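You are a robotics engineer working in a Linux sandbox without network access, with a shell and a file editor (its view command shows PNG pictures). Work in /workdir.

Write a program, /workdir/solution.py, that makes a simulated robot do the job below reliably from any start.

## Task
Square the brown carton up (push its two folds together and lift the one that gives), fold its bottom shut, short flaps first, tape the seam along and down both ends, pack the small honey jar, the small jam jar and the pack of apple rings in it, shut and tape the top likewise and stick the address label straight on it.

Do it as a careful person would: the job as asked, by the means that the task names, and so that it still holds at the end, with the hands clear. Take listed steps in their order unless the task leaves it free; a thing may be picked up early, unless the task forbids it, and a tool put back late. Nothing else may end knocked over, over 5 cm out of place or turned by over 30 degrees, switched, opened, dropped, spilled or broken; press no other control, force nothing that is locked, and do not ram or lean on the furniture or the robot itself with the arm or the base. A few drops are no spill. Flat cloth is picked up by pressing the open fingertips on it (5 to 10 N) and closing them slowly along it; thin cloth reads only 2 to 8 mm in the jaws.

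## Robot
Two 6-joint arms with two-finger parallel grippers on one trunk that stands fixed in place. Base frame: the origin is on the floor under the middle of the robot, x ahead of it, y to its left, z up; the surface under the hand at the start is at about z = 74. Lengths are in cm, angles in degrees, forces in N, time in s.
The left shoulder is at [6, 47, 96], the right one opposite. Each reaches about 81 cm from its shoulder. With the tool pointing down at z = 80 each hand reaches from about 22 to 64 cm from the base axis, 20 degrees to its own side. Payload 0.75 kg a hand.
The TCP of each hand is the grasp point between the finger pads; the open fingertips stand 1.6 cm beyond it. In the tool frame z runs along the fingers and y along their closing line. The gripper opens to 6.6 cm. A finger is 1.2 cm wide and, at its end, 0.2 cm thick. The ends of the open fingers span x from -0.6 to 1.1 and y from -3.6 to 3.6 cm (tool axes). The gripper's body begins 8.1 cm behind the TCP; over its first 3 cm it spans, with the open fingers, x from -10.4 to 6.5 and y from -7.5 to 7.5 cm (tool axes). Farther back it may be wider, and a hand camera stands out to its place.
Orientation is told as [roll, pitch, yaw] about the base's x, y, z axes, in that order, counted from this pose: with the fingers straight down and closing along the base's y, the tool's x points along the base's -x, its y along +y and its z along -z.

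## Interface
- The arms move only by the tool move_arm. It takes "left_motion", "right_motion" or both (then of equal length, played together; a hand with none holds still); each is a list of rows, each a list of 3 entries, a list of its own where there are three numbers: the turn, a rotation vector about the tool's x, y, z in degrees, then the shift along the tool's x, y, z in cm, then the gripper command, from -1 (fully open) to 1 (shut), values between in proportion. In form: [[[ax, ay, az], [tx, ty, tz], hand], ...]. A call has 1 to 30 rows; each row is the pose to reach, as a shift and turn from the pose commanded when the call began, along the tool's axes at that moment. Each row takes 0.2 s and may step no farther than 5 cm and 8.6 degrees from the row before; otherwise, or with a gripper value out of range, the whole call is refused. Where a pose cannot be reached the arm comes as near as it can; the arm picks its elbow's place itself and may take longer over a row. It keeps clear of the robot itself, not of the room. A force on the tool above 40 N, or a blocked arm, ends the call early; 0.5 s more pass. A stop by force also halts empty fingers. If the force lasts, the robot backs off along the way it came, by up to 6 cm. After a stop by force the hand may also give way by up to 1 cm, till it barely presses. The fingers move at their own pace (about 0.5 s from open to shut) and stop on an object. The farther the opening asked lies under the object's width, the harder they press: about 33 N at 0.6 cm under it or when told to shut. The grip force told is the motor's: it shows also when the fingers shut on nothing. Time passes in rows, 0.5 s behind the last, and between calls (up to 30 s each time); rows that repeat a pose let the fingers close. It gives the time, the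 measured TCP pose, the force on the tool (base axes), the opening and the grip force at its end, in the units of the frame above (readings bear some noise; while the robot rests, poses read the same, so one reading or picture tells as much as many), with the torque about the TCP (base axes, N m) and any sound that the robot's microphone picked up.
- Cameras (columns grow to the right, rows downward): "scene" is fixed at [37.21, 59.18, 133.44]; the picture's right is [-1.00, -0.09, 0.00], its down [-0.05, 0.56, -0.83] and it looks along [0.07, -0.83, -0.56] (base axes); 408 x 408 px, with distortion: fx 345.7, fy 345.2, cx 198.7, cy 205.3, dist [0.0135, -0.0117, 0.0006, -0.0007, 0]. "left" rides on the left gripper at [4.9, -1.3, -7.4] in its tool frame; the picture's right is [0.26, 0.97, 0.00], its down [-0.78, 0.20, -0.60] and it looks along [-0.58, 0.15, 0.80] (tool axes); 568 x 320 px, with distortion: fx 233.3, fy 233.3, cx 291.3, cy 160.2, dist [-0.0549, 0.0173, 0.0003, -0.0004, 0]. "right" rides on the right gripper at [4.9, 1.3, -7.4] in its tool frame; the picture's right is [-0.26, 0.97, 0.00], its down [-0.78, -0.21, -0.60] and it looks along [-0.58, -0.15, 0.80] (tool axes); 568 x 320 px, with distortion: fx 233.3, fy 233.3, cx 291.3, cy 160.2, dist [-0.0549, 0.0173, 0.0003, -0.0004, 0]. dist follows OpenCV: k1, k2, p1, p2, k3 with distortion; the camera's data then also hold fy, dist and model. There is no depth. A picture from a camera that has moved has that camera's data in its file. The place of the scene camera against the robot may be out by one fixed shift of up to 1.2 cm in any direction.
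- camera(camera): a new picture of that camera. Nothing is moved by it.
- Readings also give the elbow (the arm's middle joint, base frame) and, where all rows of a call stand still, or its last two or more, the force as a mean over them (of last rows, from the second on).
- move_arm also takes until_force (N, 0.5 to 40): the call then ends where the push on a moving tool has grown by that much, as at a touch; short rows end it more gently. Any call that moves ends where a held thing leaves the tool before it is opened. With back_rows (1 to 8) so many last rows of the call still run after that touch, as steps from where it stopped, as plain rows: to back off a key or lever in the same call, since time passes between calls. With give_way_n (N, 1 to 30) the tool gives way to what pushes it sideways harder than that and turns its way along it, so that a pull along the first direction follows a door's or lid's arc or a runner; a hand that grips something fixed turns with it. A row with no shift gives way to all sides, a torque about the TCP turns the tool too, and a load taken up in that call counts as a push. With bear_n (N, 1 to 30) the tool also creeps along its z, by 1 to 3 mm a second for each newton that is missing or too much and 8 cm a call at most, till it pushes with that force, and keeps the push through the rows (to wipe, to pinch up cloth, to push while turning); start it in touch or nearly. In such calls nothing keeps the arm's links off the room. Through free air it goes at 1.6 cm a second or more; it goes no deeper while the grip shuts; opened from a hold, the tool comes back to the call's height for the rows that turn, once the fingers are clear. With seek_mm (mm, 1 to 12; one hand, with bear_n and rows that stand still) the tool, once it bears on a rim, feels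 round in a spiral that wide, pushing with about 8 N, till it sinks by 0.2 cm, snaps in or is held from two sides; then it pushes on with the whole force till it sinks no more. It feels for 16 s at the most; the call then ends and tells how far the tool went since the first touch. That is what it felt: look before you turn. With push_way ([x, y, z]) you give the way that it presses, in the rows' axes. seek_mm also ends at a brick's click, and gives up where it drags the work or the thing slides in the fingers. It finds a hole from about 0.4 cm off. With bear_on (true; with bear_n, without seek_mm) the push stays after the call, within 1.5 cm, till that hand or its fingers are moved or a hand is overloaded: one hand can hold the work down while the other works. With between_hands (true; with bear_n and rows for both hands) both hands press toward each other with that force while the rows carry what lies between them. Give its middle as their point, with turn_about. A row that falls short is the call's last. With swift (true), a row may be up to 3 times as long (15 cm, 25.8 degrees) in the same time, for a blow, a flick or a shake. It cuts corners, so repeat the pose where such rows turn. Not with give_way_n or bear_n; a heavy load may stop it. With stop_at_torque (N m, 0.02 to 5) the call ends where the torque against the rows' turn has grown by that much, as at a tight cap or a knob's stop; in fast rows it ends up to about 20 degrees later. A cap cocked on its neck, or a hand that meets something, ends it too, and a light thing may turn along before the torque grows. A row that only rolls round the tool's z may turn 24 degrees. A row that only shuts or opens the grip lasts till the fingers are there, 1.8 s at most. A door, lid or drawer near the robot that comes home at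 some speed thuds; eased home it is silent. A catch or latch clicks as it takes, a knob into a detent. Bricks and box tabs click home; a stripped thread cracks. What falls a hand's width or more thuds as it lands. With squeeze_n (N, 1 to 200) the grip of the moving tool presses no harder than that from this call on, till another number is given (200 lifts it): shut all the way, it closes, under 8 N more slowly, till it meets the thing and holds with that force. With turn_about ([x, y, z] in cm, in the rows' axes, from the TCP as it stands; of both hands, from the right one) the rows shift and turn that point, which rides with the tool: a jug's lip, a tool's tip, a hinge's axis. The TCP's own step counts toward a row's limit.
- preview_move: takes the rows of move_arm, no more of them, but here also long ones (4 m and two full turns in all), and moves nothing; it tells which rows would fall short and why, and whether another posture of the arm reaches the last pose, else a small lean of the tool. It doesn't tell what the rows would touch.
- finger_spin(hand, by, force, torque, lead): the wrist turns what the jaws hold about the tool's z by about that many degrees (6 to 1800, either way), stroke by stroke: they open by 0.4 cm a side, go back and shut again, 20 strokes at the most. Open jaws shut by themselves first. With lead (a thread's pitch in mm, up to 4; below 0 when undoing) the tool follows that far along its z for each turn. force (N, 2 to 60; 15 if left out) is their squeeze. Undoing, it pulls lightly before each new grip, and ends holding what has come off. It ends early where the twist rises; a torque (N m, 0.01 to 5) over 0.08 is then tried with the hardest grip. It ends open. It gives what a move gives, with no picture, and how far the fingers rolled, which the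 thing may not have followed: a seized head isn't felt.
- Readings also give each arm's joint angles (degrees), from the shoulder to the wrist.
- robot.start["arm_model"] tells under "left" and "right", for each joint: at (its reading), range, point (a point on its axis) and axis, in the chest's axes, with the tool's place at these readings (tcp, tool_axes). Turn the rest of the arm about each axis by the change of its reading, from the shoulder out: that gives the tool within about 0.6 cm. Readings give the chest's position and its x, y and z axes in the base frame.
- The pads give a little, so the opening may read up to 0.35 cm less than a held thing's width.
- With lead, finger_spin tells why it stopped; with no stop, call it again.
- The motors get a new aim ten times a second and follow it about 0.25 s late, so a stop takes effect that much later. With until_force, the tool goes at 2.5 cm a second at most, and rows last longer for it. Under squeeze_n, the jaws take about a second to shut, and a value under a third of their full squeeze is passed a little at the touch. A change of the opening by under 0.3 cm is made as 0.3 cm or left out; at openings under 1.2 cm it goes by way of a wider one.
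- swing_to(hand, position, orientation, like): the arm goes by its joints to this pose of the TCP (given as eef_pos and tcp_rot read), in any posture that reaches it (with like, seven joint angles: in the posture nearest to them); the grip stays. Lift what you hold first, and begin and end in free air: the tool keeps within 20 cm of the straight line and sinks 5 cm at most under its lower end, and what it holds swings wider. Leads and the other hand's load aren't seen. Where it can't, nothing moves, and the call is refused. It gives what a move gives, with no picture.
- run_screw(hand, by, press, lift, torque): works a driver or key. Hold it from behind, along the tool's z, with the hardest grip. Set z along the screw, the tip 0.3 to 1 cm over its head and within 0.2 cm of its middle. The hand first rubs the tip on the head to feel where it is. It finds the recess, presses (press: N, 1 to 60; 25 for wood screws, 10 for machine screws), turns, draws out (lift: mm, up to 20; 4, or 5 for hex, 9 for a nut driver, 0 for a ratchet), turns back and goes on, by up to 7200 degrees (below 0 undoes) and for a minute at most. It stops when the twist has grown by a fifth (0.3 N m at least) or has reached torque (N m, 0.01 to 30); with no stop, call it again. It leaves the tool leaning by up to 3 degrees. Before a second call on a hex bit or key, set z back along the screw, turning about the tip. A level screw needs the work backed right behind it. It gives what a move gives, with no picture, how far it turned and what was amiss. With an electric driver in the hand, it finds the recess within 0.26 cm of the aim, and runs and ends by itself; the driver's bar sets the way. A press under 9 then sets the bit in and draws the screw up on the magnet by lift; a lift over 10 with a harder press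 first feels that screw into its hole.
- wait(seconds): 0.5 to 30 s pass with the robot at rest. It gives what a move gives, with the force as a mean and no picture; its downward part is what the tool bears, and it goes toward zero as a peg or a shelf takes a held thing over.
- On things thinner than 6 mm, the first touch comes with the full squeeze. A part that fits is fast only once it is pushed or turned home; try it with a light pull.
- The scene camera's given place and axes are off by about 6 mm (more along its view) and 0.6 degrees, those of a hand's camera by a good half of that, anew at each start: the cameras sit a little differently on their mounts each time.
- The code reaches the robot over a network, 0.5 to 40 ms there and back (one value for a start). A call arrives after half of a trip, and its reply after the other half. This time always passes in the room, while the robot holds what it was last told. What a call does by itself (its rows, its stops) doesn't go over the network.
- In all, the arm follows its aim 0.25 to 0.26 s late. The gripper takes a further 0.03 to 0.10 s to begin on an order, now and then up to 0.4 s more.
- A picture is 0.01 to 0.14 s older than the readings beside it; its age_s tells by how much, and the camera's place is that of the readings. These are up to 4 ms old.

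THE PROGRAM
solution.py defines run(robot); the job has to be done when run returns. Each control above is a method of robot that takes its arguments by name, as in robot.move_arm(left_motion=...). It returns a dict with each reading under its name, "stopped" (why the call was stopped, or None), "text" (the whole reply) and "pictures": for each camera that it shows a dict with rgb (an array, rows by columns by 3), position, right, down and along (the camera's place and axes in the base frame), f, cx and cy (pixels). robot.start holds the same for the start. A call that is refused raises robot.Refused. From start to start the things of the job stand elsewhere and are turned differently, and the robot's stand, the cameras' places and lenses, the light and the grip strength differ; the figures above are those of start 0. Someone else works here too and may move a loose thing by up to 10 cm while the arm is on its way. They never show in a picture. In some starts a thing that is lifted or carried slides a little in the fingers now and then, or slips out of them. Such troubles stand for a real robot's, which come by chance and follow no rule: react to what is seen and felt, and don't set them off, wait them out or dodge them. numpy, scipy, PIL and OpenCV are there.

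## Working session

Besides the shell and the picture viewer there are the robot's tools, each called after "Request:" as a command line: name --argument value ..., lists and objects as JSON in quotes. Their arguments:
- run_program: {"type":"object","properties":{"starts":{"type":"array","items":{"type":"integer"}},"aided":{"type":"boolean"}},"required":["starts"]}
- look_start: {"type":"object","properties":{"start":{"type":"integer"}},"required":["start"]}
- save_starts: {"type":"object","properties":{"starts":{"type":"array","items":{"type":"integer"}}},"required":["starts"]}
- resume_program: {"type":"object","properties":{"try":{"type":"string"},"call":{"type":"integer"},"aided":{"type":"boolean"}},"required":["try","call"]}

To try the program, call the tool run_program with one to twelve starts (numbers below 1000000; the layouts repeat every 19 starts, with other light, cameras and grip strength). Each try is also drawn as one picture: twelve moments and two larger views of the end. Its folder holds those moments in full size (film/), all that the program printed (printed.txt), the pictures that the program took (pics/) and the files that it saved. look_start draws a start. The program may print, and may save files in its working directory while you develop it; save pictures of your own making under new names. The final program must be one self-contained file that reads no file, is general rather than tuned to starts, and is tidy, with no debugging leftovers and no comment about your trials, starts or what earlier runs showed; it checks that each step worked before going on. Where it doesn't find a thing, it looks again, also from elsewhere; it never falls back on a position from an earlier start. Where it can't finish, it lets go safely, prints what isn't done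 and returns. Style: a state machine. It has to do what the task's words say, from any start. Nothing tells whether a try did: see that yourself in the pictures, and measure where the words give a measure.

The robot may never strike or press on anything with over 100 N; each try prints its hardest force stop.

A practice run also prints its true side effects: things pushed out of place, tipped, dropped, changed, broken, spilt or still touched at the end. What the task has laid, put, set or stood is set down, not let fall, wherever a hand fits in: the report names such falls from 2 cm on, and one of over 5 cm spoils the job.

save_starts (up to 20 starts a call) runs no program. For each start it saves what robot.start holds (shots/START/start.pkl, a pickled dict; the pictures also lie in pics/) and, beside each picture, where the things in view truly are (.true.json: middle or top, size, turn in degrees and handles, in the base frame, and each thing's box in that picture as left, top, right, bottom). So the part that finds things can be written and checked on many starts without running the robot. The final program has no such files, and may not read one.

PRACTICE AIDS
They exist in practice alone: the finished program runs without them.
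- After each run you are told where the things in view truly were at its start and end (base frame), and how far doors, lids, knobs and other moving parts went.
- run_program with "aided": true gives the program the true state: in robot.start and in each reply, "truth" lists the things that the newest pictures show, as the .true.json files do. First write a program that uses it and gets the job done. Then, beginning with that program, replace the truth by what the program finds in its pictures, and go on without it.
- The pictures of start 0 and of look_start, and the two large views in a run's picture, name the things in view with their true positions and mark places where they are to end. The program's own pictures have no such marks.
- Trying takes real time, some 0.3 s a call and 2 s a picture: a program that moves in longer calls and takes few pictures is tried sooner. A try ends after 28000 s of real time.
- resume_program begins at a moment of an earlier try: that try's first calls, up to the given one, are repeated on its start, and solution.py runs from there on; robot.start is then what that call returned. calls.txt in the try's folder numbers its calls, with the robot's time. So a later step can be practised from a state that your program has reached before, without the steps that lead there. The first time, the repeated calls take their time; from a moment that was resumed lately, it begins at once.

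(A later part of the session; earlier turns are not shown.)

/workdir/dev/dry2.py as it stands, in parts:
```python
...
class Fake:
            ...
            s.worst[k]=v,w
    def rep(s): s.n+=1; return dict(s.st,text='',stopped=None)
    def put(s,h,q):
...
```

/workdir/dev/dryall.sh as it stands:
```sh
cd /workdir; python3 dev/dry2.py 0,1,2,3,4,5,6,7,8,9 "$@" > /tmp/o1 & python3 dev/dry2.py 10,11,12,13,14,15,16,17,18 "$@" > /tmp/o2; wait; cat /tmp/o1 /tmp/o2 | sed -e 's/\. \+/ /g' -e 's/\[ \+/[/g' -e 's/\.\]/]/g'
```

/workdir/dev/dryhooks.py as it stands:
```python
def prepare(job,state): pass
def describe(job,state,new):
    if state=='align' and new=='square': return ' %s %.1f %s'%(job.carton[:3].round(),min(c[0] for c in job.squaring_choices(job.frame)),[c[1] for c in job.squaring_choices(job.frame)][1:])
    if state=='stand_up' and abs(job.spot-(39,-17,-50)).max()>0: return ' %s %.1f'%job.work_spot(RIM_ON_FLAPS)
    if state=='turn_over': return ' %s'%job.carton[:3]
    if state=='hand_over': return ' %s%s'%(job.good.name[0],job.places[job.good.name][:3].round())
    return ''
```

```bash
cd /workdir && cat dev/src/b_robot.py
```

```text
# ---------------------------------------------------------------- the robot

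OPEN = 6.6
TIP = 1.6  # the fingertips' place beyond the TCP
DOWN = np.diag([-1.0, 1, -1])


class Trouble(Exception):
    """A step did not turn out as it should."""


class Stopped(Trouble):
    """A move was cut short."""


def tip(point, R):
    """The tool pose that puts the middle between the fingertips at a point."""
    return pose(point - R[:, 2] * TIP, R)


@functools.lru_cache(None)
def hand_points(gap=OPEN):
    """Points on the outside of the fingers, their rail, the camera, the housing and the wrist."""
    points = [grid([-2.3, 2.3], np.linspace(-7.5, 7.5, 9), [-8.1, -11]), grid([4.3, 6.6], [-2.6, 0, 2.6], [-7.7, -10.2]),
              grid([-3.5, 3.5], [-3, 3], [-13, -16, -20])]
    points += [grid([x], [-3, 0, 3], [z]) for x, z in ((-7, -12.5), (-8.7, -11.5), (-10.4, -10.5), (-13, -13), (-12, -15.5))]
    for back in (0, 1, 2, 3, 4.5, 6, 7.4):
        points.append(grid(vec(-1, 0, 1) * (0.6 + 0.324 * back), vec(-1, 1) * (gap / 2 + 0.2 + 0.306 * back), [TIP - back]))
    return np.vstack(points)


def clearance(points, solids):
    """The least distance from the points to the solids, each a pose, half sizes and a radius around them."""
    places, halves, radii = (np.array(column) for column in zip(*solids))
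    x, y, z = (abs(places[:, :3, i] @ points.T - (places[:, :3, i] * places[:, :3, 3]).sum(1)[:, None]) - halves[:, i, None] for i in range(3))
    inside = np.minimum(np.maximum(np.maximum(x, y), z), 0)
    return ((np.sqrt(sum(np.maximum(beyond, 0) ** 2 for beyond in (x, y, z))) + inside).min(1) - radii).min()


class Arm:
    """One arm: its kinematics, what its readings are off by and what it was last told."""

    UPPER, FORE, HAND, BEND = 30.585, 30.0, 19.972, 11.225
    FLANGE = ry(-90) @ DOWN
    LOW, HIGH = vec(-175, -104, 2, -175, -105, -175), vec(175, 70, 172, 175, 126, 175)
    SAG = vec(0, -1.03, -0.33, 0, 0, 0)  # by how much a command has to lead a joint: against weight,
    PLAY = vec(0.17, 1.0, 0.45, 0.28, 0.3, 0.22)  # against friction,
    STIFFNESS = vec(2.9, 4.3, 3.6, 1.15, 1.8, 0.38)  # and against a load (N m per degree)

    def __init__(self, hand, reply):
        self.hand = hand
        self.shoulder = vec(6, 47 if hand == "left" else -47, 96)
        self.base = pose(self.shoulder)
        self.signs = vec(-1, 1, 1, -1, 1, -1) if hand == "left" else np.ones(6)
        self.offset = np.zeros(6)
        self.trend = np.zeros(6)
        self.jaws = OPEN
        self.read(reply)
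        self.rest()

    def read(self, reply):
        turn = Rotation.from_euler("xyz", reply[f"{self.hand}_tcp_rot"], degrees=True).as_matrix()
        self.told = pose(reply[f"{self.hand}_eef_pos"], turn @ DOWN)
        self.reading = self.refined(self.told, np.delete(reply[f"{self.hand}_joint angles"], 2) * self.signs)
        self.gap = reply[f"{self.hand}_finger_gap"]

    def refined(self, told, reading):
        q = self.solve(self.base @ shifted(told, -self.shoulder), reading)
        return reading if abs(q - reading).max() > 3 else q

    def as_told(self, reading):
        """The tool pose that the robot itself reckons from these joint readings."""
        return self.chain(reading, pose(self.shoulder))[0]

    def rest(self):
        """Note that the arm is commanded to where it is."""
        self.command, self.goal, self.load = self.told, self.tool, np.zeros(6)

    def settle(self):
        """Stay right here from now on, without leading the joints against their friction."""
        self.goal, self.trend = self.tool, np.zeros(6)

    @property
    def q(self):
        return self.reading + self.offset

    @property
    def tool(self):
        return self.forward(self.q)

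    def chain(self, q, base=None):
        """The tool's pose, a point on each joint's axis, and these axes."""
        base = self.base if base is None else base
        waist = base[:3, :3] @ rz(q[0])
        elbow = base[:3, 3] + waist @ ry(q[1] + self.BEND) @ Z * self.UPPER
        fore = waist @ ry(q[1] + q[2] - 90)
        wrist = elbow + fore[:, 0] * self.FORE
        rolled = fore @ rx(q[3])
        bent = rolled @ ry(q[4])
        R = bent @ rx(q[5]) @ self.FLANGE
        return (pose(wrist + R[:, 2] * self.HAND, R), np.array([base[:3, 3]] * 2 + [elbow] + [wrist] * 3),
                np.array([waist[:, 2], waist[:, 1], waist[:, 1], fore[:, 0], rolled[:, 1], bent[:, 0]]))

    def forward(self, q):
        return self.chain(q)[0]

    def solve(self, M, near=None):
        """Joint angles for a tool pose; with near, those of the nearer wrist posture. Out of reach, the elbow overshoots."""
        M = inverse(self.base) @ M
        d = M[:3, 3] - M[:3, 2] * self.HAND
        length = np.linalg.norm(d)
        span = min(max(length, 5), self.UPPER + self.FORE - 0.02)
        dip = np.degrees(np.arccos(d[2] / length))
        a, b = np.degrees(np.arccos([(m * m + span * span - n * n) / (2 * m * span)
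                                     for m, n in ((self.UPPER, self.FORE), (self.FORE, self.UPPER))]))
        W = (rz(heading(d)) @ ry(dip + b - 90)).T @ M[:3, :3] @ self.FLANGE.T
        wrist = np.degrees([np.arctan2(W[1, 0], -W[2, 0]), np.arccos(min(max(W[0, 0], -1), 1)), np.arctan2(W[0, 1], W[0, 2])])
        q = vec(heading(d), dip - a - self.BEND, a + b + self.BEND - 4 * abs(length - span), *wrist)
        if near is None:
            return q
        return min((near + wrap(option - near) for option in (q, self.flipped(q))), key=lambda o: abs(o - near).sum())

    @staticmethod
    def flipped(q):
        return wrap(q * vec(1, 1, 1, 1, -1, 1) + vec(0, 0, 0, 180, 0, 180))

    def margin(self, q):
        """Degrees left to the nearest joint limit or to the stretched elbow."""
        return min((q - self.offset - self.LOW).min(), (self.HIGH - q + self.offset).min(), q[2] - 22)

    def slack(self, M):
        """Degrees by which a pose lies within reach and away from the straight wrist."""
        q = self.solve(M)
        return min(self.margin(q * (1, 1, 1, 0, 1, 0)), q[4] - 6)

    def reach(self, M, near):
        """Joint angles within the limits for a tool pose; where need be, the tool leans about its fingertips."""
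        q = self.solve(M, near)
        if self.margin(q) >= 1:
            return q

        def miss(q):
            N = self.forward(q)
            return np.r_[apply(N, Z * TIP) - apply(M, Z * TIP), to_rotvec(N[:3, :3].T @ M[:3, :3]) / 25]

        low, high = np.maximum(self.LOW + self.offset, vec(-999, -999, 22, -999, -999, -999)) + 1, self.HIGH + self.offset - 1
        best = least_squares(miss, np.clip(q, low + 0.01, high - 0.01), bounds=(low, high), xtol=1e-4)
        if np.linalg.norm(best.fun) > 1.3:
            raise Trouble(f"the {self.hand} hand does not reach {M[:3, 3].round()}")
        return best.x

    def posture(self, way):
        """The joint angles at the start of a way from which all of it is best followed."""
        first = self.solve(way[0])
        poses = [blend(A, B, s) for A, B in zip(way, way[1:]) for s in np.linspace(0, 1, int(distance(A, B)[1] / 25) + 3)[1:]]
        options = []
        for start in (first, self.flipped(first)):
            joints = list(itertools.accumulate(poses, lambda q, M: self.solve(M, q), initial=start))
            least = min(self.margin(np.r_[0, 0, 90, q[3:]]) for q in joints)
            options.append((100 * min(least, 5) + 10 * min(least, 30) - abs(start - self.q).sum(), start))
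        return self.reach(way[0], max(options, key=lambda option: option[0])[1])

    def between(self, A, B, near=None):
        """Evenly spaced joint angles from pose A to pose B, in those wrist postures that lie closest together."""
        a, b = self.solve(A, near), self.solve(B)
        pairs = itertools.product([a, self.flipped(a)] if near is None else [a], [b, self.flipped(b)])
        a, b = min(pairs, key=lambda pair: abs(pair[1] - pair[0]).sum() - 50 * sum(min(self.margin(q), 0) for q in pair))
        a, b = self.reach(A, a), self.reach(B, b)
        return np.linspace(a, b, int(abs(b - a).max() / 10) + 3)

    def glide_way(self, A, B):
        return [self.forward(q) for q in self.between(A, B)]

    def body(self, q, gap=OPEN):
        """Points on the hand and along the forearm."""
        M, joints, _ = self.chain(q)
        fore = np.linspace(joints[3], joints[2], 6)
        return np.vstack([apply(M, hand_points(gap)), fore - 3.5 * Z, fore + 3 * Y, fore - 3 * Y])

    def commands(self, targets):
        """The poses to command so that the tool gets to each target's pose and exerts its load there."""
        q, trend, out = self.q, self.trend, []
        for M, load, _ in targets:
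            new = self.reach(M, q)
            moving = abs(new - q) > 0.06
            trend, q = np.where(moving, np.sign(new - q), trend), np.where(moving, new, q)
            _, joints, axes = self.chain(new)
            torque = np.cross(axes, M[:3, 3] - joints) @ load[:3] / 100 + axes @ load[3:]
            lead = new - self.offset + self.SAG + self.PLAY * trend + torque / self.STIFFNESS
            out.append((self.as_told(np.clip(lead, self.LOW + 0.1, self.HIGH - 0.1)), trend))
        return out

    def stations(self, poses, loads, jaws):
        """A way as a list of (pose, load, opening) that begins with the present one; None keeps a value."""
        poses = np.reshape(self.goal if poses is None else poses, (-1, 4, 4))
        loads = np.atleast_2d(self.load if loads is None else np.asarray(loads, float))
        loads = np.pad(loads, ((0, 0), (0, 6 - loads.shape[1])))
        openings = np.atleast_1d(self.jaws if jaws is None else jaws)
        first = (self.goal, self.load, self.jaws if len(openings) > 1 else openings[0])
        return [first] + [tuple(v[min(i, len(v) - 1)] for v in (poses, loads, openings)) for i in range(len(poses))]


class Rig:
    """Moves both arms by true tool poses and by the forces that the tools are to exert."""

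    def __init__(self, robot):
        self.robot = robot
        self.arms = {hand: Arm(hand, robot.start) for hand in HANDS}
        self.heard = []

    def call(self, control, **arguments):
        try:
            reply = getattr(self.robot, control)(**arguments)
        except self.robot.Refused as refusal:
            raise Trouble(f"{control} was refused: {refusal}") from refusal
        for arm in self.arms.values():
            arm.read(reply)
        for line in reply["text"].splitlines():
            if line.startswith("heard:"):
                self.heard += [sound.strip() for sound in line[6:].split(",")]
        return reply

    def wait(self, seconds):
        self.call("wait", seconds=seconds)

    def swing(self, hand, q, splits=3):
        """Go to a posture by the joints; a swing that is refused is made in halves."""
        arm = self.arms[hand]
        M = arm.as_told(q - arm.offset)
        turn = Rotation.from_matrix(M[:3, :3] @ DOWN).as_euler("xyz", degrees=True)
        try:
            reply = self.call("swing_to", hand=hand, position=M[:3, 3].tolist(), orientation=turn.tolist(),
                              like=np.insert((q - arm.offset) * arm.signs, 2, 0).tolist())
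        except Trouble:
            if not splits:
                raise
            self.swing(hand, (arm.q + q) / 2, splits - 1)
            return self.swing(hand, q, splits - 1)
        arm.command, arm.goal, arm.load = M, arm.forward(q), np.zeros(6)
        if reply["stopped"]:
            arm.rest()
            raise Stopped(reply["stopped"])

    def go(self, hand, poses=None, force=None, jaws=None, **options):
        self.move({hand: (poses, force, jaws)}, **options)

    def glide(self, hand, M, **options):
        """Carry something to a pose so that the joints turn evenly. Rows cannot pass the straight wrist, a swing can."""
        arm = self.arms[hand]
        joints = arm.between(arm.goal, M, arm.q)
        straight = [i for i, q in enumerate(joints[:-1]) if abs(q[4]) < 14]
        if straight:
            self.go(hand, [arm.forward(q) for q in joints[:max(straight[0], 1)]], turn=8, **options)
            joints = joints[straight[-1] + 1:]
            self.swing(hand, joints[0])
        self.go(hand, [arm.forward(q) for q in joints], turn=8, **options)

    def move(self, ways, step=2.5, turn=6.0, hold=0, insist=False, **options):
        """Play a way (poses, loads, openings) for one hand or for each, in rows of at most step and turn.

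        With insist it goes on after a few stops, as the joints' friction alone can cause them.
        """
        stations = {hand: self.arms[hand].stations(*way) for hand, way in ways.items()}
        count = max(map(len, stations.values()))
        stations = {hand: way + way[-1:] * (count - len(way)) for hand, way in stations.items()}
        targets = {hand: [] for hand in ways}
        for i in range(1, count):
            pairs = {hand: way[i - 1:i + 1] for hand, way in stations.items()}
            rows = max(np.max(vec(*distance(a[0], b[0]), np.linalg.norm(b[1] - a[1]), 1) / (step, turn, 2, 1)) for a, b in pairs.values())
            for hand, (a, b) in pairs.items():
                targets[hand] += [(blend(a[0], b[0], s), a[1] + (b[1] - a[1]) * s, a[2] + (b[2] - a[2]) * s)
                                  for s in np.linspace(0, 1, int(rows + 0.999) + 1)[1:]]
        targets = {hand: way + way[-1:] * hold for hand, way in targets.items()}
        for _ in range(6):
            done = self.play(targets, insist, options)
            if done is None:
                return
            targets = {hand: way[done:] for hand, way in targets.items()}
        raise Stopped("the move is cut short again and again")

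    def play(self, targets, insist, options):
        """Send the targets as rows. Returns None, or the target to go on from after a harmless stop."""
        commands = {hand: self.arms[hand].commands(way) for hand, way in targets.items()}
        last, rows = {hand: self.arms[hand].command for hand in targets}, []
        for i in range(len(next(iter(targets.values())))):
            parts = max(np.max(vec(*distance(last[hand], commands[hand][i][0])) / (4.9, 8.4)) for hand in targets)
            for s in np.linspace(0, 1, int(parts) + 2)[1:]:
                rows.append((i, {hand: blend(last[hand], commands[hand][i][0], s) for hand in targets}))
            last = rows[-1][1]
        for first in range(0, len(rows), 30):
            batch, motions = rows[first:first + 30], {}
            for hand in targets:
                steps = [(inverse(self.arms[hand].command) @ poses[hand], targets[hand][i][2]) for i, poses in batch]
                motions[f"{hand}_motion"] = [[to_rotvec(D[:3, :3]).tolist(), D[:3, 3].tolist(), float(1 - 2 * np.clip(jaws / OPEN, 0, 1))]
                                             for D, jaws in steps]
            reply = self.call("move_arm", **motions, **options)
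            cut = reply["stopped"] or next((line for line in reply["text"].splitlines() if "hand out of reach" in line), None)
            row = re.search(r"stopped in row (\d+)", cut or "")
            i, poses = batch[min(int(row[1]), len(batch)) - 1 if row else -1]
            for hand in targets:
                arm = self.arms[hand]
                (arm.goal, arm.load, arm.jaws), arm.command, arm.trend = targets[hand][i], poses[hand], commands[hand][i][1]
                if cut:
                    arm.rest()
            empty = cut and all(targets[hand][i][2] > 0.5 for hand in targets if f"({hand} hand)" in cut)
            if cut and (empty if "left the tool" in cut else insist):
                return i
            if cut:
                raise Stopped(cut)
        return None

    def free(self, hand, joints, solids, gap=OPEN):
        """The least clearance from the solids while the joints go straight from each posture to the next."""
        arm = self.arms[hand]
        between = [q for a, b in zip(joints, joints[1:]) for q in np.linspace(a, b, int(abs((b - a) * (3, 3, 2, 1, 1, 0.7)).max() / 9) + 2)]
        return min(clearance(arm.body(q, gap), solids) for q in between)

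    def travel(self, hand, way, solids):
        """Swing through free air to the first pose of a way, in the posture that suits all of it."""
        arm = self.arms[hand]
        goal = arm.posture(way)
        inward = [vec(0, 0, 0), vec(0, 0, 8), vec(-3, 0, 16), vec(-6, arm.shoulder[1] / 5, 22), vec(-10, arm.shoulder[1] / 2.5, 25)]
        ends = [[q for q in (arm.solve(shifted(arm.forward(end), d), end) for d in inward) if arm.margin(q) > 0] or [end] for end in (arm.q, goal)]
        needed = min(3.0, *(clearance(arm.body(q), solids) - 0.3 for q in (arm.q, goal)))
        best = None
        for i, j in sorted(itertools.product(*(range(len(e)) for e in ends)), key=lambda pair: (max(pair), sum(pair))):
            joints = [arm.q, ends[0][i], ends[1][j], goal]
            room = self.free(hand, joints, solids)
            if best is None or room > best[0]:
                best = room, joints
            if room >= needed:
                break
        for a, b in zip(best[1], best[1][1:]):
            if abs(b - a).max() > 0.01:
                for q in np.linspace(a, b, int(abs((b - a) * (1.5, 1.5, 1.5, 1, 1, 0.4)).max() / 75) + 2)[1:]:
                    self.swing(hand, q)
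```

```bash
cd /workdir && cat dev/src/f_bench.py
```

```text
# ---------------------------------------------------------------- getting about and finding things

TABLE_TOP = (pose((40, 0, TABLE - 10)), vec(60, 100, 10), 0)
FURNITURE = [(pose((-10, 0, 60)), vec(25, 70, 23.5), 1.6),  # the robot's base
             (pose((6, -47, 86)), vec(0, 0, 6), 8.5),  # the foot of its right arm
             (pose((70, -12, TABLE), ry(22)) @ pose((10, 0, 15)), vec(10, 36, 20), 0),  # the placard behind the work
             (pose((60, -106, 90)), vec(40, 30, 45), 0)]  # the counter on the right, and what stands on it
WORK_ZONE = vec(40, -16, 82)

Hold = collections.namedtuple("Hold", "what pose least")  # what a hand holds, where it took it, and its least width


def supported(support, least=25, share=0.55):
    """Whether enough of an outline was found where the model puts it."""
    found, open_view = np.sum(support, axis=0)
    return found >= least and found >= share * open_view


def zone_round(place, span):
    return [(middle - span, middle + span) for middle in place[:2]]


def merit(result):
    """The samples of its outline that a fit has found, less those that it has missed."""
    found, open_view = np.sum(result[2], axis=0)
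    return 2 * found - open_view


class Bench:
    """The robot together with what it knows of the things on the table."""

    def __init__(self, robot):
        self.rig = Rig(robot)
        self.arms = self.rig.arms
        self.eyes = Eyes(self.rig)
        self.perches = {}
        self.places = {}  # of the things, by name
        self.carton = None  # the carton's place as the last step should have left it,
        self.before = None  # and as it was last seen
        self.pictures = []  # in which it was last seen
        self.doubted = None  # its place when a glance last failed to confirm it
        self.lost = set()  # things that are no longer at their places
        self.holds = {}  # by hand

    @property
    def lying(self):
        return len(self.carton) == 4

    @property
    def frame(self):
        """Of the lying carton the middle as it lay flat, of the standing one the middle of its rim."""
        return planar(*self.carton[:3 if self.lying else 4])

    # ------------------------------------------------------------ room to move

    def solids(self, without=()):
        return FURNITURE + [solid for thing in THINGS if thing.name in self.places and thing not in without
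                            for solid in thing.solids(self.places[thing.name])]

    def carton_solids(self):
        return [] if self.carton is None else [carton_solid(carton_model(self.carton))]

    def room(self, hand, poses, solids, gap=OPEN):
        """The least room that a hand has at some poses; six degrees of reach count as a centimetre."""
        slack = min(self.arms[hand].slack(M) for M in poses) / 6
        return slack if slack < -1 else min(slack, clearance(np.vstack([apply(M, hand_points(gap)) for M in poses]), solids))

    def travel(self, hand, way):
        other = self.arms[HANDS[hand == "left"]]
        M, joints, _ = other.chain(other.q)
        fore = pose((joints[2] + joints[3]) / 2, aim(joints[3] - joints[2], Z + X))
        body = [(M @ pose((-3, 0, -14)), vec(10, 7.5, 6.5), 1), (M @ pose((0, 0, -3)), vec(2, 4, 4.6), 1), (fore, vec(0, 0, 15), 5)]
        self.rig.travel(hand, way, [TABLE_TOP] + self.solids() + self.carton_solids() + body)

    def open_air(self, hand, M, floor=93):
        """Whether a pose is easy to take and well above everything on the table."""
        arm = self.arms[hand]
        q, points = arm.solve(M), apply(M, hand_points())
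        return arm.margin(q) > 8 and q[4] > 20 and np.all(points > (16, -66, floor)) and points[:, 0].max() < 60

    def choose_perches(self, scene):
        """For each idle hand a pose from which it sees the work without hiding it from the scene camera."""
        zone = cv2.convexHull(scene.project(grid([26, 56], [-38, 0], [TABLE, 91]))[0].astype(np.float32))
        for hand, ys in (("left", (36, 44, 52)), ("right", (-28, -34))):
            arm, options = self.arms[hand], []
            for offset in grid([-20, -10, 0, 10], ys, [22, 30, 38, 46]):
                for roll in heading(offset) + vec(40, 90, 140):
                    M = self.eyes.viewpoint(hand, WORK_ZONE, offset, roll)
                    if self.open_air(hand, M, 98):
                        q = arm.solve(M)
                        pixels = scene.project(np.vstack([arm.body(q), np.linspace(arm.shoulder, arm.chain(q)[1][2], 12)]))[0]
                        inside = vec(*(cv2.pointPolygonTest(zone, (float(u), float(v)), True) for u, v in pixels))
                        options.append((np.maximum(inside + 12, 0).mean() + np.linalg.norm(offset) / 20 + abs(q[[3, 5]]).sum() / 300, M))
            self.perches[hand] = min(options, key=lambda option: option[0])[1]

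    def perched(self, hand):
        return np.all(vec(*distance(self.arms[hand].tool, self.perches[hand])) < (5, 12))

    def park(self, *hands):
        for hand in hands:
            if not self.perched(hand):
                self.travel(hand, [self.perches[hand]])
            if self.arms[hand].jaws != OPEN:
                self.rig.go(hand, jaws=OPEN, hold=1, squeeze_n=200)

    def withdraw(self, hand):
        """Draw an empty hand back and up from whatever it touches."""
        M = self.arms[hand].tool
        if apply(M, hand_points())[:, 2].min() < 96:
            self.rig.go(hand, [M, shifted(backed(M, 2), Z), shifted(backed(M, 5), 8 * Z)], 0, step=1.5)

    # ------------------------------------------------------------ holding

    def miss(self, hand):
        """Where a hand's fingertips are, from where they were sent."""
        arm = self.arms[hand]
        return apply(arm.tool, Z * TIP) - apply(arm.goal, Z * TIP)

    def grip(self, hand, what, squeeze, least, most):
        """Shut a hand on something of a known width."""
        self.holds[hand] = Hold(what, self.arms[hand].goal, least)
        self.rig.go(hand, jaws=0, hold=6, squeeze_n=squeeze)
        if self.arms[hand].gap > most:
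            self.release(hand, OPEN)
            raise Trouble(f"the {hand} hand has not met the {what} as it should")
        self.check_grip(hand)

    def holding(self, hand):
        return hand in self.holds and self.arms[hand].gap >= self.holds[hand].least

    def check_grip(self, hand):
        if not self.holding(hand):
            raise Trouble(f"the {hand} hand, open by {self.arms[hand].gap} cm, does not hold the {self.holds[hand].what}")

    def release(self, hand, jaws):
        del self.holds[hand]
        self.rig.go(hand, jaws=min(jaws, OPEN), hold=3, squeeze_n=200)

    # ------------------------------------------------------------ looking

    def look(self):
        """Pictures from the scene camera and from each hand that rests on its perch."""
        return [self.eyes.take(eye) for eye in ["scene"] + [hand for hand in HANDS if self.perched(hand)]]

    def views(self, hand, target, count, reach=(34, 44), side=Z, scatter=0):
        """Pictures of a target's side from postures that differ as much as they can."""
        arm, chance, options = self.arms[hand], self.eyes.chance, []
        floor = 93 if self.carton is None or self.lying and self.carton[3] < 20 else 102
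        for _ in range(900):
            offset = rz(chance.uniform(0, 360)) @ ry(chance.uniform(0, 45)) @ Z * chance.uniform(*reach)
            M = self.eyes.viewpoint(hand, target + scatter * chance.uniform((-1, -1, 0), (1, 1, 0)), offset, chance.uniform(0, 360))
            if unit(offset) @ side > 0.4 and self.open_air(hand, M, floor):
                options.append((M, arm.solve(M) * (2, 1, 1, 1, 1.5, 0.4)))
        chosen = options[:1]
        while 0 < len(chosen) < count:
            chosen.append(max(options, key=lambda option: min(np.linalg.norm(option[1] - q) for _, q in chosen)))
        pictures = []
        for M, _ in sorted(chosen, key=lambda option: option[1][5]):
            self.travel(hand, [M])
            pictures.append(self.eyes.take(hand))
        return pictures

    def find_flat(self, pictures):
        """The place of the flat carton, or None."""
        place, _, support = max((fit(CARTON, lying_carton, place, (3, 3, 8), pictures, reaches=(22, 14, 9, 6, 4, 3))
                                 for place in search(CARTON, lying_carton, ((30, 66), (-40, 10)), range(-150, -29, 10), pictures)), key=merit)
        return place if supported(support, 50) else None

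    def fit_carton(self, guess):
        if len(guess) == 4:
            return fit(CARTON, lying_carton, guess, (2, 2, 5, 10), self.pictures)
        guess = np.r_[guess[:3], RIM_ON_BOTTOM if on_bottom(guess) else RIM_ON_FLAPS, guess[4:]]
        return fit(CARTON, standing_carton, guess, (2, 2, 5, 0.15, 3, 10, 10, 10, 10), self.pictures)

    def match_carton(self):
        """The best fit of the carton: it is as the last step should have left it, or as before, or somewhere around."""
        guesses = [self.carton] + ([] if np.array_equal(self.carton, self.before) else [self.before])
        best = max(map(self.fit_carton, guesses), key=merit)
        if supported(best[2], share=0.7):
            return best
        if self.lying:
            guesses += [np.r_[self.carton[:3], corner] for corner in (2, 25, 50, 90) if abs(corner - self.carton[3]) > 12]
        starts = [np.r_[start, guess[3:]] for guess in guesses
                  for start in search(CARTON, lambda place: carton_model(np.r_[place, guess[3:]]), zone_round(guess, 15),
                                      guess[2] + np.arange(-90, 90, 15), self.pictures, 2)]
        return max(best, *map(self.fit_carton, starts), key=merit)

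    def find_carton(self):
        """Renew the carton's place. If it does not show, and the hands are idle, they look for it from other sides."""
        self.pictures = self.look()
        place, _, support = self.match_carton()
        if not supported(support) and all(map(self.perched, HANDS)):
            self.pictures = []
            for hand in HANDS:
                self.pictures += self.views(hand, vec(*self.carton[:2], 82), 2)
                self.park(hand)
            place, _, support = self.match_carton()
        if not supported(support):
            raise Trouble("the carton is not found")
        if len(place) > 4 and not -160 < place[2] < 20:
            place = np.r_[place[:2], wrap(place[2] + 70, 180) - 70, place[3:5], np.roll(place[5:], 2)]
        self.carton, self.before = place, place.copy()

    def confirm_carton(self, leeway=1.2):
        """See by a glance that the carton is as it should be. A doubt that a good look has laid to rest is not raised again."""
        self.pictures = self.look()
        place, _, support = self.fit_carton(self.carton)
        off = np.any(abs(place - self.carton)[:4] > vec(1, 1, 4, 6) * leeway) or not supported(support, 0, 0.45)
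        known = self.doubted is not None and len(self.doubted) == len(place) and np.all(abs(self.doubted - self.carton)[:4] < (0.7, 0.7, 2, 5))
        if off and support[:, 1].sum() > 40 and not known:
            self.doubted = self.carton.copy()
            raise Trouble("the carton is not as it should be")

    def approach(self, hand, way):
        """Bring a hand to the start of a way at the carton, which may have been moved meanwhile."""
        self.travel(hand, way)
        self.confirm_carton()

    def gone(self, thing):
        """Whether the latest pictures show that a thing is no longer at its place."""
        before = self.places[thing.name]
        pictures = self.unhidden(self.pictures, before)
        if not pictures:
            return False
        place, _, support = fit(thing.parts, thing.model, before, (1, 1, 5, 0.1), pictures, reaches=(6, 4, 3))
        shares = [found / open_view for found, open_view in support if open_view >= 12]
        return bool(shares) and (max(shares) < 0.55 or np.linalg.norm(place[:2] - before[:2]) > 1.5)

    def unhidden(self, pictures, place):
        """Those pictures in which the carton does not stand in the way to a place."""
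        target = vec(*place[:2], TABLE + 5)
        return [picture for picture in pictures
                if not self.carton_solids() or clearance(np.linspace(target, picture.pose[:3, 3], 40), self.carton_solids()) > 1.5]

    def refine(self, thing, place, pictures, spread=(1.5, 1.5, 10, 0.4), reaches=(9, 6, 4, 3, 3)):
        """The thing's place near the given one, how well the pictures show it there, and their support."""
        pictures = self.unhidden(pictures, place) or pictures
        place, _, support = fit(thing.parts, thing.model, place, spread, pictures, reaches=reaches)
        alike = np.mean([likeness(picture, thing.parts, thing.model(place), np.zeros((1, 3))) for picture in pictures])
        return place, max(alike, 0) * support[:, 0].sum(), support

    def best_match(self, thing, zone, pictures):
        """The place in a zone at which the pictures best show a thing, and how well they do. No two goods share a place."""
        taken = [self.places[other.name][:2] for other in GOODS
                 if thing in GOODS and other is not thing and other.name in self.places and other.name not in self.lost]

        def best(starts):
            options = (self.refine(thing, np.r_[start, thing.foot], pictures) for start in starts)
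            return max(((place, quality * all(np.linalg.norm(place[:2] - spot) > 4 for spot in taken)) for place, quality, _ in options),
                       key=lambda option: option[1])

        place = best(search(thing.parts, thing.model, zone, thing.yaws, pictures, 3 + len(taken)))[0]
        return best(place[:3] + rz(place[2]) @ shift for shift in (0 * X, 2.5 * X, -2.5 * X, 2.5 * Y, -2.5 * Y))

    def find_things(self, things, hand):
        """Look for things where they were last or where such things stand, then all over the table."""
        missing = list(things)
        for attempt in range(3):
            known = [self.places[thing.name][:2] for thing in missing if thing.name in self.places]
            target = np.mean(known or np.transpose(missing[0].zone), axis=0)
            pictures = [self.eyes.take("scene")] + self.views(hand, vec(*target, 78), 4, (32 + 4 * attempt, 40 + 4 * attempt))
            for thing in list(missing):
                zone = zone_round(self.places[thing.name], 15) if thing.name in self.places else thing.zone
                place, quality = self.best_match(thing, WHOLE_TABLE if attempt == 2 else zone, pictures)
                if quality > thing.quality:
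                    self.places[thing.name] = place
                    self.lost.discard(thing.name)
                    missing.remove(thing)
            self.park(hand)
            if not missing:
                return
        raise Trouble("not found: " + ", ".join(thing.name for thing in missing))

    def find_fallen(self, kinds, hand):
        """Look all around where a thing fell, then closely at the likeliest spot. Returns which of its kinds lies there."""
        place = self.places[kinds[0].name]
        for span, count in ((32, 7), (5, 4)):
            pictures = [self.eyes.take("scene")] + self.views(hand, vec(*place[:2], 78), count, scatter=span / 2)
            zone = [np.clip(ends, *limits) for ends, limits in zip(zone_round(place, span), WHOLE_TABLE)]
            kind, place, quality = max(((kind, *self.best_match(kind, zone, pictures)) for kind in kinds), key=lambda option: option[2])
        if quality < kind.quality:
            raise Trouble(f"the fallen {kind.name} is not found")
        self.places[kind.name] = place
        return kind

    def close_look(self, thing, hand):
        """Renew a thing's place from the hand that hovers over it. Returns by how much that moves it."""
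        before = self.places[thing.name]
        pictures = [self.eyes.take("scene"), self.eyes.take(hand)]
        place, _, support = self.refine(thing, before, pictures, (1, 1, 5, 0.1), (14, 9, 6, 4, 3))
        if not supported(support[-1:], 7, 0.35):
            self.find_things([thing], hand)
            raise Trouble(f"the {thing.name} had to be looked for anew")
        self.places[thing.name] = place
        return planar(*place) @ inverse(planar(*before))

    def tape_seen(self):
        """For spots along the tape's track, from the near wall over the top to the far wall: whether they differ from the card beside them."""
        track = np.r_[-13.3, -11.6, np.linspace(-9, 9, 10), 11.6, 13.3]
        u = np.clip(track, -10.35, 10.35)
        spots = np.stack(np.broadcast_arrays(u[:, None], vec(-4.2, -1, 1, 4.2), (CARD + abs(u) - abs(track))[:, None]), -1)
        normals = np.where((abs(track) > 10.35)[:, None], np.sign(u)[:, None] * X, Z)
        contrast = np.zeros(len(track))
        for picture in self.pictures:
            pixels, seen = picture.project(apply(self.frame, spots))
            rays = apply(inverse(self.frame), picture.pose[:3, 3]) - spots[:, 0]
            facing = (rays * normals).sum(1) > 0.12 * np.linalg.norm(rays, axis=1)
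            light = np.log(picture.sample(picture.rgb, pixels) + 5)
            light -= light.mean(2, keepdims=True)
            differences = np.linalg.norm(light[:, [1, 2]] - light[:, [0, 3]], axis=2).min(1)
            contrast = np.maximum(contrast, differences * (facing & seen.all(1) & (picture.share("dark", pixels).max(1) < 0.5)))
        return contrast
```

```bash
cd /workdir && sed -i "s/return dict(s.st,text='',stopped=None)/return dict(s.st,text='heard: rip',stopped=None)/" dev/dry2.py && time bash dev/dryall.sh
```

```text
0 align [51 -18 -72] 1.9 [20, 4] | turn_over [39 -17 -130] | hand_over h[36 1 0] | hand_over j[34 1 0] | hand_over p[30 -0 -90] n=371
1 align [42 -20 -48] 1.6 [15, 8] | turn_over [41 -18 -130] | hand_over j[34 4 0] | hand_over p[34 4 10] n=356
2 align [44 -24 -48] 1.8 [25, 4] | turn_over [37 -26 -120] | hand_over h[40 2 0] n=345
3 align [50 -12 -66] 1.3 [15, 12] | turn_over [39 -17 -125] | hand_over h[32 1 0] | hand_over j[34 1 0] | hand_over p[34 2 -70] n=370
4 clear_gun [roomr -1.1@1603] | align [42 -20 -48] 1.6 [20, 8] | stand_up [39 -16 -50] 2.0 | turn_over [36 -22 -135] | hand_over h[34 1 0] | hand_over j[34 1 0] | hand_over p[34 2 -30] n=381
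5 align [44 -24 -48] 1.8 [25, 4] | turn_over [40 -18 -125] | hand_over h[32 1 0] | hand_over j[34 1 0] | hand_over p[34 2 -70] n=372
6 align [50 -14 -72] 1.8 [15, 8] | turn_over [39 -19 -125] | hand_over h[36 1 0] | hand_over j[34 1 0] | hand_over p[32 2 -10] n=370
7 align [42 -23 -48] 1.8 [20, 4] | turn_over [40 -19 -125] | hand_over h[36 1 0] | hand_over j[34 1 0] | hand_over p[31 -0 -10] n=370
8 align [44 -17 -48] 1.3 [15, 12] | turn_over [39 -21 -125] | hand_over h[31 1 0] | hand_over j[31 -0 0] | hand_over p[31 1 -70] n=374
9 align [42 -26 -48] 1.4 [25, 4] | turn_over [42 -25 -110] | hand_over h[40 2 0] n=346
10 clear_gun [easr -10.8@1604, roomr -1.1@1601] | align [51 -17 -72] 1.9 [20, 4] | turn_over [39 -17 -140] | hand_over h[36 1 0] | hand_over j[34 1 0] | hand_over p[32 2 -30] n=379
11 clear_gun [roomr -1.2@1603] | align [46 -11 -90] 1.8 [20, 8] | turn_over [38 -17 -125] | hand_over h[32 1 0] | hand_over j[34 1 0] | hand_over p[34 2 -70] n=379
12 align [44 -23 -48] 1.7 [20, 4] | turn_over [38 -17 -125] | hand_over h[32 1 0] | hand_over j[34 1 0] | hand_over p[34 2 -70] n=369
13 clear_gun [roomr -1.2@1601] | align [50 -18 -72] 1.9 [20, 4] | turn_over [39 -17 -125] | hand_over h[32 1 0] | hand_over j[34 1 0] | hand_over p[34 2 -70] n=377
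14 align [42 -18 -48] 1.4 [20, 4] | turn_over [39 -18 -125] | hand_over h[32 1 0] | hand_over j[34 1 0] | hand_over p[34 2 -30] n=367
15 align [44 -14 -48] 1.1 [20, 0] | turn_over [36 -18 -125] | hand_over h[32 1 0] | hand_over j[34 1 0] | hand_over p[34 2 -70] n=370
16 clear_gun [roomr -1.2@1601] | align [42 -28 -48] 0.9 [25, 4] | stand_up [38 -20 -46] 2.0 | turn_over [41 -22 -135] | hand_over h[43 -0 0] | hand_over p[34 1 -90] n=369
17 align [44 -24 -48] 1.8 [25, 4] | turn_over [37 -18 -125] | hand_over h[32 1 0] | hand_over j[34 1 0] | hand_over p[34 2 -70] n=370
18 align [51 -12 -72] 1.4 [20, 8] | turn_over [39 -17 -125] | hand_over h[32 1 0] | hand_over j[34 1 0] | hand_over p[34 2 -70] n=369
real	1m24.161s
user	2m44.139s
sys	0m0.146s
```

```bash
cd /workdir && cat dev/build.py && cat dev/harness.py
```

```text
"""build.py [--final] [stop=STATE] [resume=RUN:STATE[:k]] [key=value ...]"""
import sys,glob,pickle,re
def source():
    s=''.join(open(f).read().rstrip('\n')+'\n\n\n' for f in sorted(glob.glob('/workdir/dev/src/*.py'))).rstrip('\n')+'\n'
    return s.replace('\n\n\n    ','\n\n    ')
if __name__=='__main__':
    s=source()
    if '--final' not in sys.argv:
        o=dict(a.split('=',1) for a in sys.argv[1:])
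        if 'resume' in o:
            r=o['resume'].split(':'); f=sorted(glob.glob('/workdir/runs/%s/snap_*_%s.pkl'%(r[0],r[1])))[int(r[2]) if len(r)>2 else 0]
            o['resume']=f; print('resume',r[0],'call',int(f.split('snap_')[1].split('_')[0]))
        s+='\n\nOPTIONS=%r\n'%o+open('/workdir/dev/harness.py').read()
    open('/workdir/solution.py','w').write(s); compile(s,'solution.py','exec')
import pickle,sys,time,copy,traceback,warnings; warnings.simplefilter('ignore')
sys.path.insert(0,'/workdir/dev')
import lib as L
cv2.setNumThreads(1)
_print=print; _full=open('full.txt','w')
def say(*a): _print(*a,file=_full,flush=True)
def print(*a,**k):
    e=sys.exc_info()
    if e[0]: say('   at',[(x.name,x.lineno) for x in traceback.extract_tb(e[2])][1:6],'' if issubclass(e[0],Trouble) else 'BUG %r'%e[1])
    say('>>',*a)
    if 'quiet' not in OPTIONS: _print(str(a[0])[:100])
np.set_printoptions(precision=1,suppress=True,linewidth=170)
class Proxy:
    def __init__(s,robot,n=0):
        s.r=robot; s.start=robot.start; s.Refused=robot.Refused; s.n=n; s.log=[]; s.truth=robot.start.get('truth',[]); s.seen={}; s.fresh={}; s.last=robot.start; s.state=''; s.heard=''
    def __getattr__(s,name):
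        def f(**k):
            s.n+=1
            try: r=getattr(s.r,name)(**k)
            except s.Refused as e: say('  !!',s.n,name,'refused',str(e)[:150]); raise
            if 'clock' in r: s.last=r
            if 'truth' in r:
                s.truth=r['truth']
                if name=='camera':
                    for t in s.truth:
                        o=s.seen.get(t['name'])
                        if o and 'centre' in t and not t['name'].endswith(('flap','wall','apple','top')) and np.linalg.norm(np.subtract(o['centre'],t['centre']))>1.5: say('     moved',s.n,t['name'],f0(o['centre']),f0(t['centre']),t.get('yaw'),t.get('tilt',''))
                    s.seen.update({t['name']:t for t in s.truth}); s.fresh.update({t['name']:t for t in s.truth})
            if name in('move_arm','swing_to'): s.fresh={}
            fr=sys._getframe(1); who=[]
            while fr:
                if isinstance(fr.f_locals.get('self'),Job) and fr.f_code.co_name not in('step','g'): who.append('%s:%d'%(fr.f_code.co_name,fr.f_lineno))
                fr=fr.f_back
            e=dict(kind='pic' if name=='camera' else name,n=s.n,t=time.time(),reply={a:b for a,b in r.items() if a not in('text','pictures')},last={a:b for a,b in s.last.items() if a not in('text','pictures','truth')},who=who,state=s.state,cam=k.get('camera'))
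            if name!='camera': e['reply'].pop('truth',0)
            else:
                d=r['pictures'][k['camera']]; e['file']='p%03d_%s_%s.png'%(s.n,k['camera'],s.state); cv2.imwrite(e['file'],d['rgb'][...,::-1]); e['reply']['pictures']={k['camera']:{a:b for a,b in d.items() if a!='rgb'}}
            e['goal']={h:a.goal for h,a in s.job.arms.items()}; e['load']={h:a.load for h,a in s.job.arms.items()}
            if len(s.log): s.log[-1].update(goal=e['goal'],load=e['load'],tool={h:a.tool for h,a in s.job.arms.items()})
            s.log.append(e)
            x=[l for l in r.get('text','').split('\n') if l.startswith(('stopped','heard')) or 'out of reach' in l]
            s.heard+=''.join(w.strip()[0] for l in x if l.startswith('heard') for w in l[6:].split(',') if w.strip() in('rip','snap'))+('.' if s.state=='tape' and name=='move_arm' else '')
            x=[l for l in x if not re.fullmatch(r'heard: (rip|snap|, )*',l)]
            if x: say('  !!',s.n,who[-1] if who else '',re.sub(r' \(the readings.*|the force on the tool passed its limit|stopped in ','',' | '.join(x))[:130])
            return r
        return f
def snapshot(job):
    return dict(job={k:v for k,v in vars(job).items() if k not in('rig','arms','eyes','pictures','visits','good')},visits=dict(job.visits),good=job.good and job.good.name,holds={h:tuple(v) for h,v in job.holds.items()},
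        arms={h:vars(a) for h,a in job.arms.items()},eyes={k:v for k,v in vars(job.eyes).items() if k not in('rig','arms')},seen=job.rig.robot.seen)
exec(open('/workdir/dev/report.py').read())
def run(robot):
    snap=pickle.load(open(OPTIONS['resume'],'rb')) if 'resume' in OPTIONS else None
    px=Proxy(robot,snap['n'] if snap else 0); state='survey'
    if snap: px.start=snap['start']; px.seen=snap['seen']
    job=px.job=Job(px); hook_job(job,px); t0=time.time()
    if snap: restore(job,snap); state=OPTIONS.get('goto',snap['state']); px.last=snap['last']
    else: pickle.dump(px.start,open('start.pkl','wb'))
    def dump():
        d=snapshot(job); d['job'].pop('holds'); pickle.dump(dict(d,n=px.n,state=state,start=dict(px.start,pictures={k:dict(v,rgb=None) for k,v in px.start['pictures'].items()}),last={a:b for a,b in px.last.items() if a!='pictures'}),open('snap_%04d_%s.pkl'%(px.n,state),'wb'))
        pickle.dump(px.log,open('log.pkl','wb'))
    try:
        if 'exp' in OPTIONS:
            exec(open('/workdir/'+OPTIONS['exp']).read(),globals()); px.state='exp'; state=experiment(job,px) or 'done'
        while state not in('done',OPTIONS.get('stop')):
            if time.time()-t0>60*float(OPTIONS.get('minutes',75)): print('OUT OF TIME'); break
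            dump(); px.state=state; new=job.step(state)
            try: report(job,px,state,new,time.time()-t0)
            except Exception: traceback.print_exc(file=_full)
            state=new
    except Exception as e: print('CRASH',px.n,state,repr(e)[:90])
    finally: dump()
```

```bash
cd /workdir && python3 dev/build.py --final && cp solution.py dev/final_083.py && cp -r dev/src dev/src_083 && df -h /workdir | tail -1 && du -sh runs
```

```text
/dev/vda        252G  8.6G   73G  11% /
6.8G	runs
```

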